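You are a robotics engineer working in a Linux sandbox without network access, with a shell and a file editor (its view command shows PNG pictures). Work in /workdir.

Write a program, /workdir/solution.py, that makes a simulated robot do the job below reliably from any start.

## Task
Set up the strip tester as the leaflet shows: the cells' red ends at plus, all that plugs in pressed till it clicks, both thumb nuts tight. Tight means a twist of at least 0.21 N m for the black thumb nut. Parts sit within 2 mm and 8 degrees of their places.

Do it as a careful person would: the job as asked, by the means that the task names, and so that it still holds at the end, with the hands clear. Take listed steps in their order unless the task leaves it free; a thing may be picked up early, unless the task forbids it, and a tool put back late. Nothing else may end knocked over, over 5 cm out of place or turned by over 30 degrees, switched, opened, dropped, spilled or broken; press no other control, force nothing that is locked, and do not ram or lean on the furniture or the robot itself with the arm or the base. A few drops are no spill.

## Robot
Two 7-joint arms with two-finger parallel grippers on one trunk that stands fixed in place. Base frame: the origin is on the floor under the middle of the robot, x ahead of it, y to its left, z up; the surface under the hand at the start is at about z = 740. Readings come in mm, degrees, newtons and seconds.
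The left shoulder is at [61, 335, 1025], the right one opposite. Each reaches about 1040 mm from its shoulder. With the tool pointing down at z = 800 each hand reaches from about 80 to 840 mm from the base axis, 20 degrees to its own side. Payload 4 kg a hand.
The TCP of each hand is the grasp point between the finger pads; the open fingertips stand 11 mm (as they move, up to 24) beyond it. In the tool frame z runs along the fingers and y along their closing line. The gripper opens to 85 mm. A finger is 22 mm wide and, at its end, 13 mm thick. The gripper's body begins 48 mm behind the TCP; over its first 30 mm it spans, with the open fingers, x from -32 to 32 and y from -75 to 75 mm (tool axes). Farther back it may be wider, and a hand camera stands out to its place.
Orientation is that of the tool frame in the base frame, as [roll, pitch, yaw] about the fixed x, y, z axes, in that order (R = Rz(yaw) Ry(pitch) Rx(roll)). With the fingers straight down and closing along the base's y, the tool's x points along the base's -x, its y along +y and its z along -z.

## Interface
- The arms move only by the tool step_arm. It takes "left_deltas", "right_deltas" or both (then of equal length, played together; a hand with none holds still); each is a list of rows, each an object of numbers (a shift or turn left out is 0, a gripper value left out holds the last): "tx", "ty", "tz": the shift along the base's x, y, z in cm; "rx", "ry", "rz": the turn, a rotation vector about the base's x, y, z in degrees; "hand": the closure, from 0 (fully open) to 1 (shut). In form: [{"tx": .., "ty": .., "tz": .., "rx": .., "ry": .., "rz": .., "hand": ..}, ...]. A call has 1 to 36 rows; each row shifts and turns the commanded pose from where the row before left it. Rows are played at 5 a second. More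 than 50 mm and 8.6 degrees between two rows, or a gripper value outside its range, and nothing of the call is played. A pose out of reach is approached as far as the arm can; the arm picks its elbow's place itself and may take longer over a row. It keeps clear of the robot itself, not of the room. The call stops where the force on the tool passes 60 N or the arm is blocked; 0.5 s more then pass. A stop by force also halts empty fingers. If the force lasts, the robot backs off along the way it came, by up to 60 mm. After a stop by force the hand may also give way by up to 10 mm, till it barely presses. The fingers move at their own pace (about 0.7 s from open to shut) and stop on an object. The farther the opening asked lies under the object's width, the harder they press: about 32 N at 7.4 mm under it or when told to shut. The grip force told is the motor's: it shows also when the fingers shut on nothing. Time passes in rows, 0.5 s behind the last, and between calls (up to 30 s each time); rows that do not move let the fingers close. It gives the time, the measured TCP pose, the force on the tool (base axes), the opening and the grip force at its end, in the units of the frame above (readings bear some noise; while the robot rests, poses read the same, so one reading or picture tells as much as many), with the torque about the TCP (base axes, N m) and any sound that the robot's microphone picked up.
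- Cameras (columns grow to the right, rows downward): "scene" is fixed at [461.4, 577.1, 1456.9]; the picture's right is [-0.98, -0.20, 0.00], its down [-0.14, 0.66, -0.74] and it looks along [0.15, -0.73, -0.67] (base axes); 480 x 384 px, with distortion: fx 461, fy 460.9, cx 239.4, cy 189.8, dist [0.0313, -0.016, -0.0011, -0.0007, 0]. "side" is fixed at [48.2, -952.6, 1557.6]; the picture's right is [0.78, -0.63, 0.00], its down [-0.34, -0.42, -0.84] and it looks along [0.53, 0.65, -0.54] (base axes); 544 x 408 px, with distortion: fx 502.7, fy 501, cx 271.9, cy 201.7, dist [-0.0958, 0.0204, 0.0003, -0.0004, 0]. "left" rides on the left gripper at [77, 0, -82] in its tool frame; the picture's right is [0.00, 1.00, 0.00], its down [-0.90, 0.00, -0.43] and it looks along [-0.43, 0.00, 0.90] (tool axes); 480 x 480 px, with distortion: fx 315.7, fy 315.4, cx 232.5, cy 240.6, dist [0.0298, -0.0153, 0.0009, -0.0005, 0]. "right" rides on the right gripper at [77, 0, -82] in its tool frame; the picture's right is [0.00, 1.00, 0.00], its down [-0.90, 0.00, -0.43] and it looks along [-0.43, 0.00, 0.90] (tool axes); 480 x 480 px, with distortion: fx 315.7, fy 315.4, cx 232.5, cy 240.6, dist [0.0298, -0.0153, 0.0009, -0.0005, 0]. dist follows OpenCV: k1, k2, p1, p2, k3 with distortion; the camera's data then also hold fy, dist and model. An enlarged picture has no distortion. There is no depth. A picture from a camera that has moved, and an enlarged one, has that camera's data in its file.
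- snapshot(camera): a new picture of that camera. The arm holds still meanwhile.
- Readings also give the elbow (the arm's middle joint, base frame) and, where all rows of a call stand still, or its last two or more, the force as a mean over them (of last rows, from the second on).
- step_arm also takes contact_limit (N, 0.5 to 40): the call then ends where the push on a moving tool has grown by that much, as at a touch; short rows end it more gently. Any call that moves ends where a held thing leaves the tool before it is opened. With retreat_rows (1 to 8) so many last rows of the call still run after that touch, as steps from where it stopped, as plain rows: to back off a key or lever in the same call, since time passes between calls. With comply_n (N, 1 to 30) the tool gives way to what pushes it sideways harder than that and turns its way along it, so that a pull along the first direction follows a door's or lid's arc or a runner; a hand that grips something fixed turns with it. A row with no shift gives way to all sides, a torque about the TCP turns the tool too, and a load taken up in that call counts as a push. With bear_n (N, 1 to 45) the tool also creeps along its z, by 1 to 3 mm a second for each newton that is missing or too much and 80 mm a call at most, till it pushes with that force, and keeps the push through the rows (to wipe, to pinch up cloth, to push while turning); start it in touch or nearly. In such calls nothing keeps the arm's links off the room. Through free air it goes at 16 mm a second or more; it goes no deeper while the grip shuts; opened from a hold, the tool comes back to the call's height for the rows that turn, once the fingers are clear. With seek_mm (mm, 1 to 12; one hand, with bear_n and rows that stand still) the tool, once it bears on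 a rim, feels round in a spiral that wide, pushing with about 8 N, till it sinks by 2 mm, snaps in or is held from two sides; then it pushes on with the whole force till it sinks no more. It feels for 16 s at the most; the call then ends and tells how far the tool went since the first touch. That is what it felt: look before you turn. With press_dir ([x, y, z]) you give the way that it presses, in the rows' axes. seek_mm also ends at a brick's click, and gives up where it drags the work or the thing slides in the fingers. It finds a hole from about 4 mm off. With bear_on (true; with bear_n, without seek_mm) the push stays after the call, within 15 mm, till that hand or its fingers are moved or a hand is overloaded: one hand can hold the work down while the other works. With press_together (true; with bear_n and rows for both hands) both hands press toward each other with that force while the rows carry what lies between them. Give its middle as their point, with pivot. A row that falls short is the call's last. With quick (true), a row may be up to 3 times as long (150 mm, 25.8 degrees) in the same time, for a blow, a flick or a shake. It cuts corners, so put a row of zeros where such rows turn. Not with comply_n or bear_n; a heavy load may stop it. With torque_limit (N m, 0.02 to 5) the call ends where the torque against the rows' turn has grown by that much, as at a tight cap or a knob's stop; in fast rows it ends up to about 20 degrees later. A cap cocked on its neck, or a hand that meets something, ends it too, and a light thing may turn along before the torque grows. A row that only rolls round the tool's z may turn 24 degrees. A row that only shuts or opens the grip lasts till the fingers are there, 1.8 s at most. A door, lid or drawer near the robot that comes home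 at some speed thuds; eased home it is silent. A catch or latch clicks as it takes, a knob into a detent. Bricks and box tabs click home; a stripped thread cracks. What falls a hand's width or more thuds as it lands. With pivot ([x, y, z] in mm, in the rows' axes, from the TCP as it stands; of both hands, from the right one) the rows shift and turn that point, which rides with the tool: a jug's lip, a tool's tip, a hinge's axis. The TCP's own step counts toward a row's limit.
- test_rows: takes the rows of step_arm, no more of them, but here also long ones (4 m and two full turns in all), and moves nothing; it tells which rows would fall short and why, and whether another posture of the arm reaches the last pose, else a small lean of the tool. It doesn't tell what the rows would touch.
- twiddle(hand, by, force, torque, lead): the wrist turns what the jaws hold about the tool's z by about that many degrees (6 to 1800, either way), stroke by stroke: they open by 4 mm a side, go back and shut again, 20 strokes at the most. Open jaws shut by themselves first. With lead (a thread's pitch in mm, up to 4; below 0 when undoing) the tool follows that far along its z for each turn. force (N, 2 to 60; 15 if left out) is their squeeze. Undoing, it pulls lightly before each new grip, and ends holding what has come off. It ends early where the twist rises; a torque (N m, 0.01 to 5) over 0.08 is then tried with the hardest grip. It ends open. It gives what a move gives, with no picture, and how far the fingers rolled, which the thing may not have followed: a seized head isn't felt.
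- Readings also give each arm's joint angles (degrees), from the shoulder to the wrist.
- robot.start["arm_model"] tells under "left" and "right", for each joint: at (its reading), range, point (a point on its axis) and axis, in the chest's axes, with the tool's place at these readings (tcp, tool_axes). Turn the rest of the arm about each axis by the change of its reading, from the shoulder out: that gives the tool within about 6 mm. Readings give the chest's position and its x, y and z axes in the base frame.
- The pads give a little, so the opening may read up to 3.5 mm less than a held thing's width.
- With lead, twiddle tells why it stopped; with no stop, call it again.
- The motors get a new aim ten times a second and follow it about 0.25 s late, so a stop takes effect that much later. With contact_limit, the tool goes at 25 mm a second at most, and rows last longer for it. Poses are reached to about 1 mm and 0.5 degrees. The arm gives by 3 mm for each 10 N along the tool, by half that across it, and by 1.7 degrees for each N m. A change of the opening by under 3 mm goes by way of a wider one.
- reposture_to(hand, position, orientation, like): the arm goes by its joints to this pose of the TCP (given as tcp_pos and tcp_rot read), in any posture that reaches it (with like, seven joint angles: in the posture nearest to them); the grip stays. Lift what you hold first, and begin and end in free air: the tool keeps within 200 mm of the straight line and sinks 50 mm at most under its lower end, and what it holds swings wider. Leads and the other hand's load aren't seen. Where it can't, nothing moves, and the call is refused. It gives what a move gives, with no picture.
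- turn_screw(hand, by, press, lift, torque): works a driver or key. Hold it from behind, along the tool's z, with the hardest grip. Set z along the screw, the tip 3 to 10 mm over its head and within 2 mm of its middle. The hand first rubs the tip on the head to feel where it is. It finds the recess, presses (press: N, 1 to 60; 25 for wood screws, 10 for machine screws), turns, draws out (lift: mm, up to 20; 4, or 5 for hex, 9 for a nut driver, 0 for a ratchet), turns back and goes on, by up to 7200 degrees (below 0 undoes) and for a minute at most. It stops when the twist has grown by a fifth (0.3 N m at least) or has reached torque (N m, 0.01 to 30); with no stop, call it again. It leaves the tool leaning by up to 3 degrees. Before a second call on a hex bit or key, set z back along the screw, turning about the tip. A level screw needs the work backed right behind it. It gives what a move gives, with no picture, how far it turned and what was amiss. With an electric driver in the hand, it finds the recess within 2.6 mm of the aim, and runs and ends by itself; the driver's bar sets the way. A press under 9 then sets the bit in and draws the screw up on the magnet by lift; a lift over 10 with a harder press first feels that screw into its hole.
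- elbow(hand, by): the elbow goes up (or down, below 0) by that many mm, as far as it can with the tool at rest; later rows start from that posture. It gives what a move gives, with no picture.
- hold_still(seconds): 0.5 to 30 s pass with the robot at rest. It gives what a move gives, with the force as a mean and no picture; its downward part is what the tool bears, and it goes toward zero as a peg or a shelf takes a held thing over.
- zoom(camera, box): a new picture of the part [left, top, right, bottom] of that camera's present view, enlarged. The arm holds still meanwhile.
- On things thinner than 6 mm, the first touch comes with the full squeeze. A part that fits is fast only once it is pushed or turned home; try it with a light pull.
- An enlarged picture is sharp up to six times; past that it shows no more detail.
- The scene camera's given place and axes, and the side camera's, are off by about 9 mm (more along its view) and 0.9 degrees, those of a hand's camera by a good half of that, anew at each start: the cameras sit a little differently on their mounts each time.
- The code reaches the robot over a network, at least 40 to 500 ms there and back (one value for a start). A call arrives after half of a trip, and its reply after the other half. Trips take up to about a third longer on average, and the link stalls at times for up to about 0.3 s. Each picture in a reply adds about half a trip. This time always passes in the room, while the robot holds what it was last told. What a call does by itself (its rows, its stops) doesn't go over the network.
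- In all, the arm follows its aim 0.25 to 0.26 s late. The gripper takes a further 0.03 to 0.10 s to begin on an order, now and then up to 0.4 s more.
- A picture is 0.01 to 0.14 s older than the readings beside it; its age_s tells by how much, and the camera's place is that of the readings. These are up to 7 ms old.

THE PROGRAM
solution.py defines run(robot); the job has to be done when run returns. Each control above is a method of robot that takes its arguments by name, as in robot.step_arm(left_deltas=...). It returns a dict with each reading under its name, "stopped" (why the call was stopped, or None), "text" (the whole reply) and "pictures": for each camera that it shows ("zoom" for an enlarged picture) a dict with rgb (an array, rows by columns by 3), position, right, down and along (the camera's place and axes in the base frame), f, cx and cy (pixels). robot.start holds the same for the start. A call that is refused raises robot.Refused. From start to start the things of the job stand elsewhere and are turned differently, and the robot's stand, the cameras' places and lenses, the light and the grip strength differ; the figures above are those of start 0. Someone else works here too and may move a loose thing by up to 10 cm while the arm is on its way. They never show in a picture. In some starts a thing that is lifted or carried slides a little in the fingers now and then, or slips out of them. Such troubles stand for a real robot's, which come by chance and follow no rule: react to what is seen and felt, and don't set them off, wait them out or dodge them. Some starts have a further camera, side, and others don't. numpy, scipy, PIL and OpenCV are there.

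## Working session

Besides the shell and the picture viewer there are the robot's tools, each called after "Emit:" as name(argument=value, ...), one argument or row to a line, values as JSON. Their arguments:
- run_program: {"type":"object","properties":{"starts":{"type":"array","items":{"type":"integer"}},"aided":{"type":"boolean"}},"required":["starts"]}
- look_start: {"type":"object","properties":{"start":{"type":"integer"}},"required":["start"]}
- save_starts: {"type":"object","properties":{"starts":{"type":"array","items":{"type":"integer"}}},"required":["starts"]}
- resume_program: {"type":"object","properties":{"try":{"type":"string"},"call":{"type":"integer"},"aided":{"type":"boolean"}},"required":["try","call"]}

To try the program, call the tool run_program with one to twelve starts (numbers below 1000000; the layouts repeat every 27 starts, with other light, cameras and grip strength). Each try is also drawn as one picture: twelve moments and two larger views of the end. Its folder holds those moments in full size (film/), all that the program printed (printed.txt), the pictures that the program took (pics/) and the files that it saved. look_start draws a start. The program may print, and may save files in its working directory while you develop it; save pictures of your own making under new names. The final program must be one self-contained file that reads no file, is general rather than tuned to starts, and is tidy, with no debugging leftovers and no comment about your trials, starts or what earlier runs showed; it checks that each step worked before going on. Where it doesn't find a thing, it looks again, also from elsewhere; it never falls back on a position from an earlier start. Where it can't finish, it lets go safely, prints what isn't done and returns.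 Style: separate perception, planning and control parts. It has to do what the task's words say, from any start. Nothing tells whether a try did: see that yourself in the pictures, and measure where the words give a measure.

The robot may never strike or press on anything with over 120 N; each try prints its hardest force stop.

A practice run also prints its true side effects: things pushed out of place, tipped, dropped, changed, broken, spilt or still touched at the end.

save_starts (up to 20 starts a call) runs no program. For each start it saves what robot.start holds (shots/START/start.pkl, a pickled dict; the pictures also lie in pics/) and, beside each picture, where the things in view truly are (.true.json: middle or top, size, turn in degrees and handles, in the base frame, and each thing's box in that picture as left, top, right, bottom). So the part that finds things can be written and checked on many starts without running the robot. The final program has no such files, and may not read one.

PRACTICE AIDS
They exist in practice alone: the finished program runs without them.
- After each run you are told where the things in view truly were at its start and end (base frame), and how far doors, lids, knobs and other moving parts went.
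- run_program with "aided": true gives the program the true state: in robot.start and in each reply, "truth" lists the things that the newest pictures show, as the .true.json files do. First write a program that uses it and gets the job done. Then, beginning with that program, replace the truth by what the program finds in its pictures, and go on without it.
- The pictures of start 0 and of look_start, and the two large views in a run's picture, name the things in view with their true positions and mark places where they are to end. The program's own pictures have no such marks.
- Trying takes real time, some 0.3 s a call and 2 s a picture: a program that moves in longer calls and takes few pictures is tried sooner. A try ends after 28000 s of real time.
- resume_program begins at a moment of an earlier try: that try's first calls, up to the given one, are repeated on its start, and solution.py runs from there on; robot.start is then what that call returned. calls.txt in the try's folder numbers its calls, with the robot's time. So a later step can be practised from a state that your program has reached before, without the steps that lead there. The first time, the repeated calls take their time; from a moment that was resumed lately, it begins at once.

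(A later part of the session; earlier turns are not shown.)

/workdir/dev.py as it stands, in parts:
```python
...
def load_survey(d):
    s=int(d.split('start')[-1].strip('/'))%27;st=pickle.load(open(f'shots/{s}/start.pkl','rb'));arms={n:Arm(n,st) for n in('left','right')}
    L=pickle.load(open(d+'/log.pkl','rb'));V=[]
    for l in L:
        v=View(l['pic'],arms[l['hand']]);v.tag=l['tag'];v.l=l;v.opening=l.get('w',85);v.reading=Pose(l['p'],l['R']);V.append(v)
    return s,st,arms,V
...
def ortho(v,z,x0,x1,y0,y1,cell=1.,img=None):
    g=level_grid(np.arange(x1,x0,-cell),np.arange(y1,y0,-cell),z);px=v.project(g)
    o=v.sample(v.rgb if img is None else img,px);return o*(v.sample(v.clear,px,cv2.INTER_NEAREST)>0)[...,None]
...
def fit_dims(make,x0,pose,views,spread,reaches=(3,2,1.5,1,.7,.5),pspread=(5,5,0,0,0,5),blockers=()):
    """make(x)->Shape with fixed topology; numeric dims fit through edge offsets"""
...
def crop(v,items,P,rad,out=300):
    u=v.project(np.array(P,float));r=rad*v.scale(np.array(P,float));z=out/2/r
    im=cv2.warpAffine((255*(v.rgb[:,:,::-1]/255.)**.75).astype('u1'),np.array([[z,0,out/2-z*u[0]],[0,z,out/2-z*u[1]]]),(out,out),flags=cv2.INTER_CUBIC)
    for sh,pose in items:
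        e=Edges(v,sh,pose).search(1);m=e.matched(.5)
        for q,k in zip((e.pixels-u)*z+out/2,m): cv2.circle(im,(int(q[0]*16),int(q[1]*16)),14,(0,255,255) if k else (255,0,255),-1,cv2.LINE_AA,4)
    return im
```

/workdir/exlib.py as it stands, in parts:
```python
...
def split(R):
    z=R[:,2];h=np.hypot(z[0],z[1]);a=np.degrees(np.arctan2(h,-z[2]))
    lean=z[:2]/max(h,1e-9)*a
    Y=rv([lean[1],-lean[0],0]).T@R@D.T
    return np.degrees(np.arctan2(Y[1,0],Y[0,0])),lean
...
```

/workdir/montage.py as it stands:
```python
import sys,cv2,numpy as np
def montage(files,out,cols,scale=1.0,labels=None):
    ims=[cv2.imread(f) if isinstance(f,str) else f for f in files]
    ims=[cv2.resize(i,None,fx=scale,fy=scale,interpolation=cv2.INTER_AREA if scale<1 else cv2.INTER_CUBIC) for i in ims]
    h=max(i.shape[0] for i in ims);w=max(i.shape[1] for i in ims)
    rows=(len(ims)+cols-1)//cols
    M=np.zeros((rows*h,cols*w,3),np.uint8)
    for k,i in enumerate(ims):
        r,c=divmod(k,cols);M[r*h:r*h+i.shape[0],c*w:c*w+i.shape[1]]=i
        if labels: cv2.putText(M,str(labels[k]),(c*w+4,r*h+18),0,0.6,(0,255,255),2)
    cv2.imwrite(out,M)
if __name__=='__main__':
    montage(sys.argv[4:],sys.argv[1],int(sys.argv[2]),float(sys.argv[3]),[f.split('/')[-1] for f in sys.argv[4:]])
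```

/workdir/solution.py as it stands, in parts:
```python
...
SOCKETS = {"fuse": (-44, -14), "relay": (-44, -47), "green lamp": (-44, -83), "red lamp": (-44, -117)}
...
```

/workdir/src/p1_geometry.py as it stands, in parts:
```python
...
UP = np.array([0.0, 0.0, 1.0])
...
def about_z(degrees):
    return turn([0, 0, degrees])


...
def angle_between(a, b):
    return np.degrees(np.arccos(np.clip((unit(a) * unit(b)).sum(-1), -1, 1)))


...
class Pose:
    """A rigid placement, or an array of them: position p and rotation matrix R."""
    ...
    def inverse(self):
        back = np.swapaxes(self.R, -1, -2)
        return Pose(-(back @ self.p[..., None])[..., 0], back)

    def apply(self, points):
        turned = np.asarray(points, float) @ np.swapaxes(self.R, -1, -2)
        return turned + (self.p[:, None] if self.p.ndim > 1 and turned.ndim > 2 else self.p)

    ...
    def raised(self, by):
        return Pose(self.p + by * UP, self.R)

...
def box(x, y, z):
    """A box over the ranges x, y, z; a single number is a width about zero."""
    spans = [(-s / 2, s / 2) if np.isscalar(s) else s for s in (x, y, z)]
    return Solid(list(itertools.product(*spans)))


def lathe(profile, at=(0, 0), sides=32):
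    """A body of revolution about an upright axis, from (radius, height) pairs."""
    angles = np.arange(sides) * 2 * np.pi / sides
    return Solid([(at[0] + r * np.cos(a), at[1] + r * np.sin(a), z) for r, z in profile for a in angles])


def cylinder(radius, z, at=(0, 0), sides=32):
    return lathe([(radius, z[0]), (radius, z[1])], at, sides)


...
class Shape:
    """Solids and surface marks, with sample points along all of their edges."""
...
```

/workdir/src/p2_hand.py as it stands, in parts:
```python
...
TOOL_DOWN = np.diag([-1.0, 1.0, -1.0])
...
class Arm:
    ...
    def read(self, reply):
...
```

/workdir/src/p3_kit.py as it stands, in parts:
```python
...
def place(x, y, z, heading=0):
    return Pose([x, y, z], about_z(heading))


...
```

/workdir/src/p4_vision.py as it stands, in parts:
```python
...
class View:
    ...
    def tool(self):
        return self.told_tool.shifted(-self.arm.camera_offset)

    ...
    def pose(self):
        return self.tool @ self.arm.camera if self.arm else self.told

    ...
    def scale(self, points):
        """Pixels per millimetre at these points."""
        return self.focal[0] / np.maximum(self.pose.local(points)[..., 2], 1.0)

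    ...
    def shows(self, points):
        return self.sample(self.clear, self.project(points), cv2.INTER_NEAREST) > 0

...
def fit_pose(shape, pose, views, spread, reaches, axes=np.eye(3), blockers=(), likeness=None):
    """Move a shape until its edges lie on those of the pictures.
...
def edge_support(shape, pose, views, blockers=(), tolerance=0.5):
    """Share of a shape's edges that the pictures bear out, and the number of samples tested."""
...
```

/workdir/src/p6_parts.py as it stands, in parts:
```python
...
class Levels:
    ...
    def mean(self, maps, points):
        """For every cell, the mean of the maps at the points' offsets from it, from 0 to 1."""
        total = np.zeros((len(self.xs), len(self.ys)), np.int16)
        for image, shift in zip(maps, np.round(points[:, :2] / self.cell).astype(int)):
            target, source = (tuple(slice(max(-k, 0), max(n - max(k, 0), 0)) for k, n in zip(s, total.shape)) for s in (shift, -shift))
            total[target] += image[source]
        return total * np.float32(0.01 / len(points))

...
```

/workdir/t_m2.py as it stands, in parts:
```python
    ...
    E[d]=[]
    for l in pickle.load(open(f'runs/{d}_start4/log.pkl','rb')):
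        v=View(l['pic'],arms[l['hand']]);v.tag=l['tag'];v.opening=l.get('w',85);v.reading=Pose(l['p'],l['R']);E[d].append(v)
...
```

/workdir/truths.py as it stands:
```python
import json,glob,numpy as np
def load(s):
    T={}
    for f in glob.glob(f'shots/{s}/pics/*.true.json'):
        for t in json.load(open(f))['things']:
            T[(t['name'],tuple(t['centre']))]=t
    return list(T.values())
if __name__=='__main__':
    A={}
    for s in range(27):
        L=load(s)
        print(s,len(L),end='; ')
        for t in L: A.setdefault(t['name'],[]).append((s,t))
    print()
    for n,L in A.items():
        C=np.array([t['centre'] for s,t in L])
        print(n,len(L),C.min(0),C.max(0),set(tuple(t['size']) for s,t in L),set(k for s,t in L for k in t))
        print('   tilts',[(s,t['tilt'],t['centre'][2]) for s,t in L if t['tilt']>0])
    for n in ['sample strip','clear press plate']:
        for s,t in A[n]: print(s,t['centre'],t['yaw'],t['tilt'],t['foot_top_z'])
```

View /workdir/v/a.png

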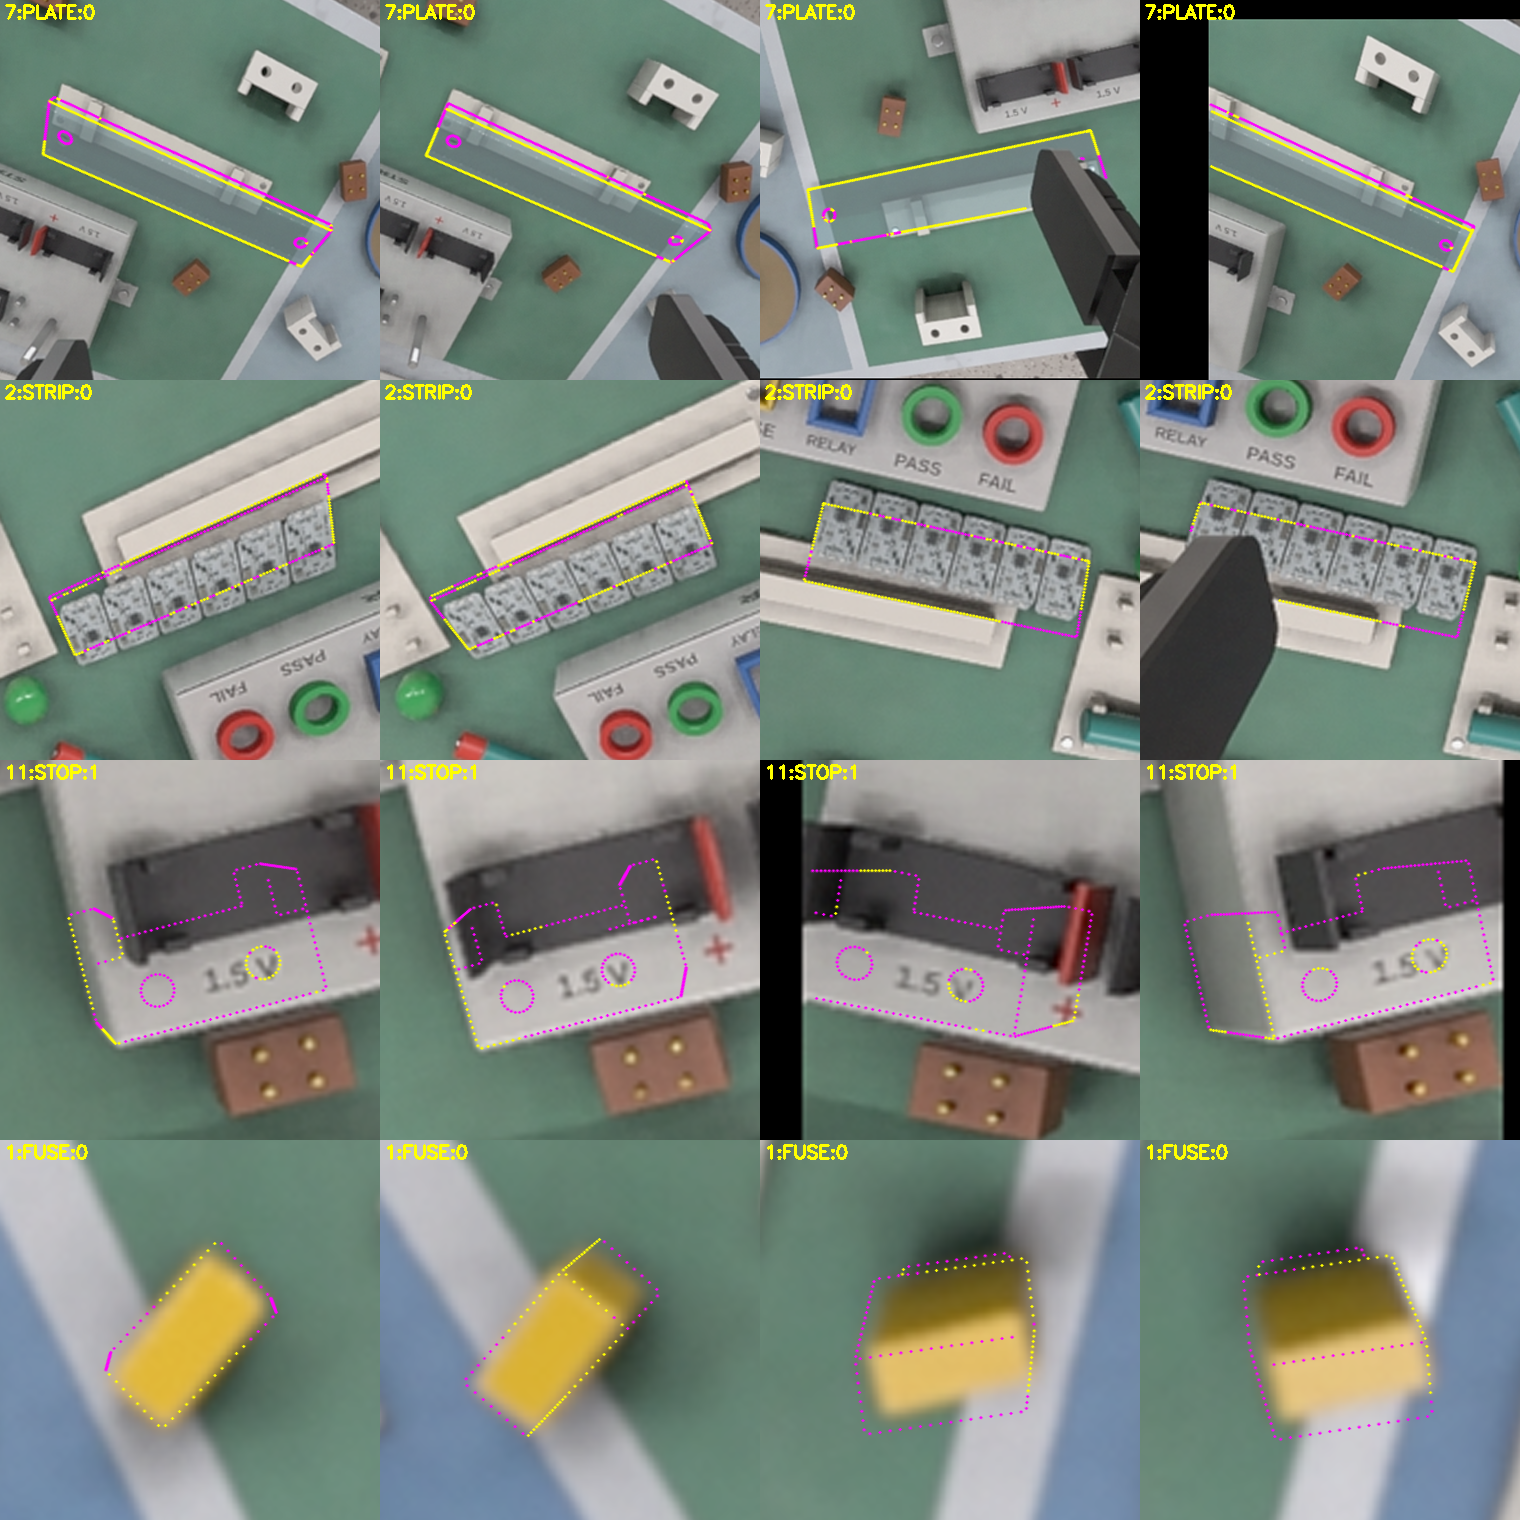

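```bash
cd /workdir && cat > t_dims.py <<'E'
exec(open('t_det.py').read().split("if __name__")[0])
def B(x): return Shape([box(x[0],x[1],(x[2],x[3]))],spacing=1.37)
def Lp(x): return Shape([lathe([(x[0],x[1]),(x[0],x[2])]+[(x[0]*np.cos(a),x[2]+x[3]*np.sin(a)) for a in np.radians([20,40,60,80])],sides=24)],spacing=9,creases=False)
def Cy(x): return Shape([cylinder(x[0],(-x[1]/2,x[2]/2))],spacing=2.7)
J={'fuse':(B,[22,10.5,7,27],[2,2,1,3],9),'relay':(B,[26,19,7,36],[2,2,1,3],9),'probe block':(B,[30,18,7,20],[1,1,1,1],9),'red lamp':(Lp,[9.7,7,19.3,9.7],[1,1,3,3],0),'thumb nut':(Cy,[13.8,15,15],[1,.01,1],0)}
R={}
for k in range(0,13):
    s,T,arms,V=pickle.load(open(f'cal/{k}.pkl','rb'));V=[v for v in V if v.tag=='survey'];done=set()
    for n,p,Rm in pickle.load(open(f'cal/parts{k}.pkl','rb')):
        if n in J and n not in done:
            done.add(n);mk,x0,sp,yw=J[n];pose=Pose(p,Rm);vs=[v for v in V if v.shows(pose.apply([[0,0,10]]))[0]]
            x,q,r=fit_dims(mk,x0,pose,vs,sp,(2.5,2,1.5,1),(5,5,0,0,0,yw));R.setdefault(n,[]).append([*x,r])
for n in R:print(n,np.median(R[n],0),np.std(R[n],0))
# strip print height by focus
for k in(3,4,5,6,10,12):
    s,T,arms,V=pickle.load(open(f'cal/{k}.pkl','rb'));c=[t for t in load(k) if t['name']=='sample strip'][0]['centre'];vs=[v for v in V if v.tag=='survey' and v.shows(np.array([[c[0]+a,c[1]+b,756] for a in(-17,17) for b in(-40,40)])).all()]
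    zs=np.arange(752,760,.25);f=[]
    for z in zs:
        m=np.mean([ortho(v,z,c[0]+5,c[0]+16,c[1]-40,c[1]+40,.5).mean(2) for v in vs],0);f.append((m-cv2.GaussianBlur(m,(0,0),5)).std())
    print(k,len(vs),c,zs[np.argmax(f)])
E
python3 t_dims.py; grep -h "shut" runs/012_start4/log.txt runs/011_start4/log.txt | sed 's/.* w //' | tr '\n' ' '
```

```text
probe block [29.44 17.77  7.26 20.69  0.17] [0.18 0.23 0.31 0.37 0.04]
red lamp [ 9.7   7.   19.3   9.7   0.39] [0.   0.09 0.   0.   0.1 ]
thumb nut [13.8  15.   15.    0.25] [0.02 0.   0.06 0.1 ]
relay [26.86 20.03  7.38 36.65  0.22] [0.26 0.16 0.55 0.52 0.04]
fuse [23.18 11.19  8.34 24.33  0.23] [0.68 0.34 2.12 2.03 0.05]
3 4 [482.0, -116.0, 755.0] 757.5
4 5 [483.0, -61.0, 755.0] 757.75
5 5 [485.0, -65.0, 755.0] 757.25
6 4 [335.0, -215.0, 755.0] 757.25
10 4 [585.0, -115.0, 755.0] 758.25
12 5 [485.0, -125.0, 755.0] 757.25
14.6 33.2  [] 27.6 33.3  [] 23.8 32.2  [] 19.0 32.8  [] 48.2 32.4  [] 47.9 32.2  [] 17.0 32.6  [] 34.6 32.4  [] 17.2 32.7  [] 48.0 32.4  [] 27.8 33.4  [] 
```

```bash
cd /workdir && cat > t_m4.py <<'E'
exec(open('dev.py').read())
T,arms,E=pickle.load(open('cal/exp4.pkl','rb'))
def B(x): return Shape([box(x[0],x[1],(7,x[2]))],spacing=1.37)
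def Lp(x): return Shape([lathe([(x[0],7),(x[0],x[1])]+[(x[0]*np.cos(a),x[1]+x[2]*np.sin(a)) for a in np.radians([20,40,60,80])],sides=24)],spacing=9,creases=False)
o=[]
for n,mk,x0,I in[('relay',B,[27,20,37],[13]),('fuse',B,[23.5,11.5,25],[21]),('fuse',B,[23.5,11.5,28],[21]),('red lamp',Lp,[9.5,19,9.5],[29])]:
    vs=[E['012'][i] for i in I];p=T@place(*SOCKETS[n],1)
    x,q,r=fit_dims(mk,x0,p,vs,[1,1,2],(1.5,1,.7),(.3,.3,0,0,0,1));print(n,x,q.p-p.p,r);o.append(crop(vs[0],[(mk(x),q)],q.raised(15).p,26,390))
s,T0,a,V=pickle.load(open('cal/0.pkl','rb'))
for d in('runs/005_start0','runs/006_start4'):
    s,st,arms,V=load_survey(d);c=np.array([580,-132,750.] if s==0 else [483,-61,755.])
    vs=[v for v in V if v.shows(c[None])[0]];vs.sort(key=lambda v:-v.scale(c)*np.sin(np.radians(angle_between(v.pose.p-c,UP))))
    o+=[crop(v,[],c,45,390) for v in vs[:2]]
montage(o,'v/a.png',4)
E
python3 t_m4.py
```

```text
relay [27.3  18.87 35.33] [-0.41 -0.65  0.  ] 0.0750482999283904
fuse [23.91 12.05 27.32] [-0.67 -0.13  0.  ] 0.05435815680698734
fuse [23.85 11.58 28.11] [-0.66  0.07  0.  ] 0.09457235145211176
red lamp [ 9.5 19.   9.5] [-0.11  0.3  -0.  ] 0.38857064002362796
```

View /workdir/v/a.png

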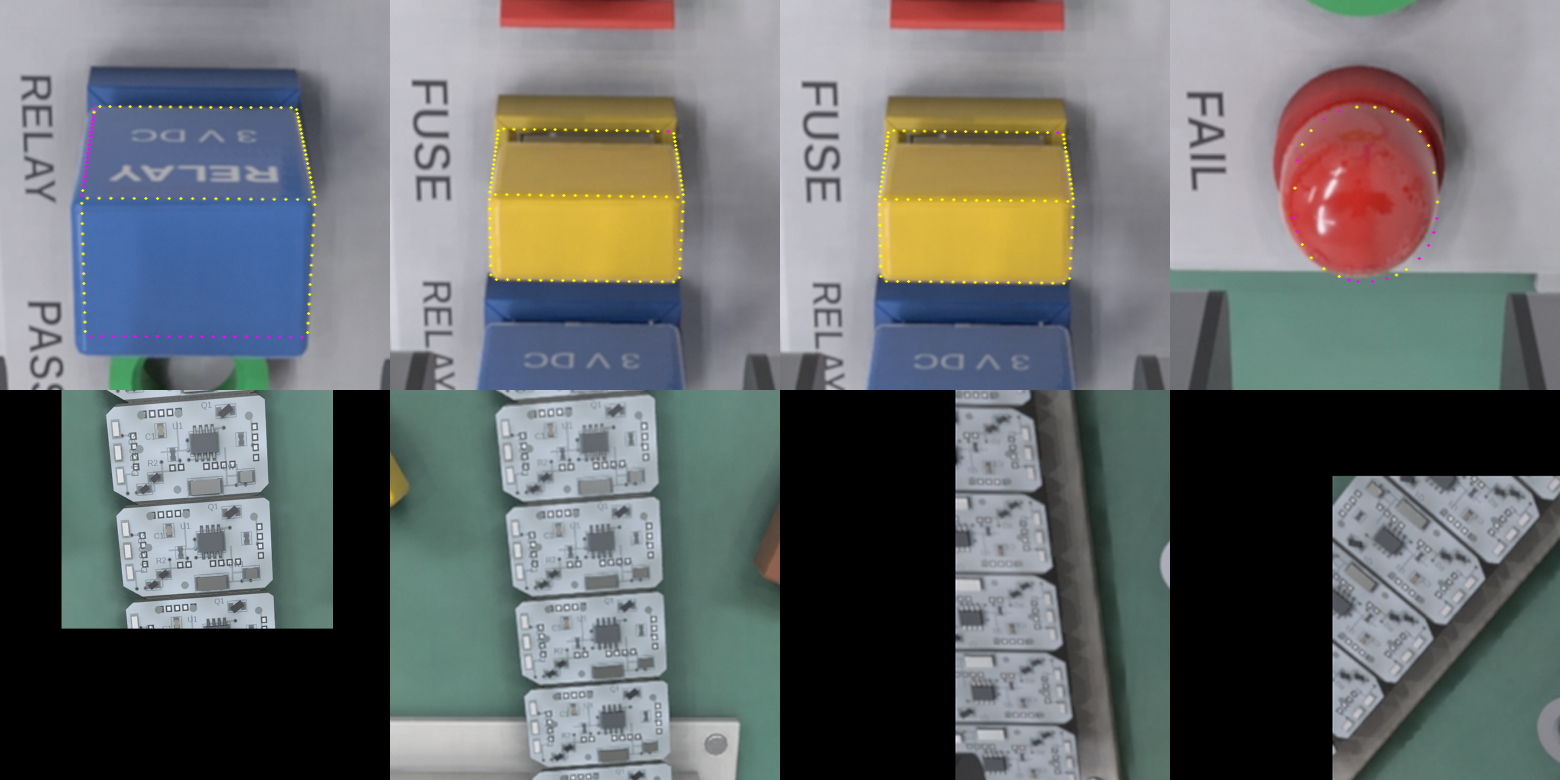

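```bash
cd /workdir && cat > t_m5.py <<'E'
exec(open('dev.py').read())
import copy
T,arms,E=pickle.load(open('cal/exp4.pkl','rb'))
def B(x): return Shape([box(x[0],x[1],(7,x[2]))],spacing=1.37)
def Lp(x): return Shape([lathe([(x[0],7),(x[0],x[1])]+[(x[0]*np.cos(a),x[1]+x[2]*np.sin(a)) for a in np.radians([20,40,60,80])],sides=24)],spacing=1.5,creases=False)
o=[]
for d,n,mk,x0,I in[('012','relay',B,[28,20,38],[8,9,10,11]),('012','fuse',B,[24,12,27],[16,17,18,19]),('012','red lamp',Lp,[9.5,19,9.5],[24,25,26,27])]:
    L=pickle.load(open(f'runs/{d}_start4/log.pkl','rb'));vs=[];hand=L[I[0]]['hand']
    for i in I:
        v=copy.copy(E[d][i]);v.cache={};cl=v.clear;l=L[i];tool=Pose(l['p'],l['R']) if l['hand']==hand else Pose(*l['other'][:2])
        v.told=Pose(R=TOOL_DOWN)@tool.inverse()@v.pose;v.arm=None;v.cache={'clear':cl};vs.append(v)
    best=None
    for z in np.arange(-42,-24,2.):
        p=fit_pose(mk(x0),Pose([0,0,z],about_z(90)),vs,[2,1,2,1,1,1],(2,1.5,1));sc=edge_support(mk(x0),p,vs)[0]
        if not best or sc>best[0]:best=sc,p
    x,q,r=fit_dims(mk,x0,best[1],vs,[1,1,2],(2,1.5,1,.7),(1,1,1,1,1,1));print(n,best[0],x,q.p,q.tilt,r);o+=[crop(v,[(mk(x),q)],q.raised(15).p,28,390) for v in vs]
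montage(o,'v/a.png',4)
E
python3 t_m5.py
```

```text
relay 0.702878365831012 [27.2  20.28 37.74] [  0.74  -1.07 -29.35] 0.4325788948638393 0.08947332711198402
fuse 0.5873968492123033 [23.7  11.66 26.87] [  2.15  -0.42 -28.05] 0.5415991296076835 0.08262200183850593
red lamp 0.7089201877934272 [ 9.5 19.   9.5] [  0.22  -0.87 -35.58] 2.350692839874991 0.18303014511592053
```

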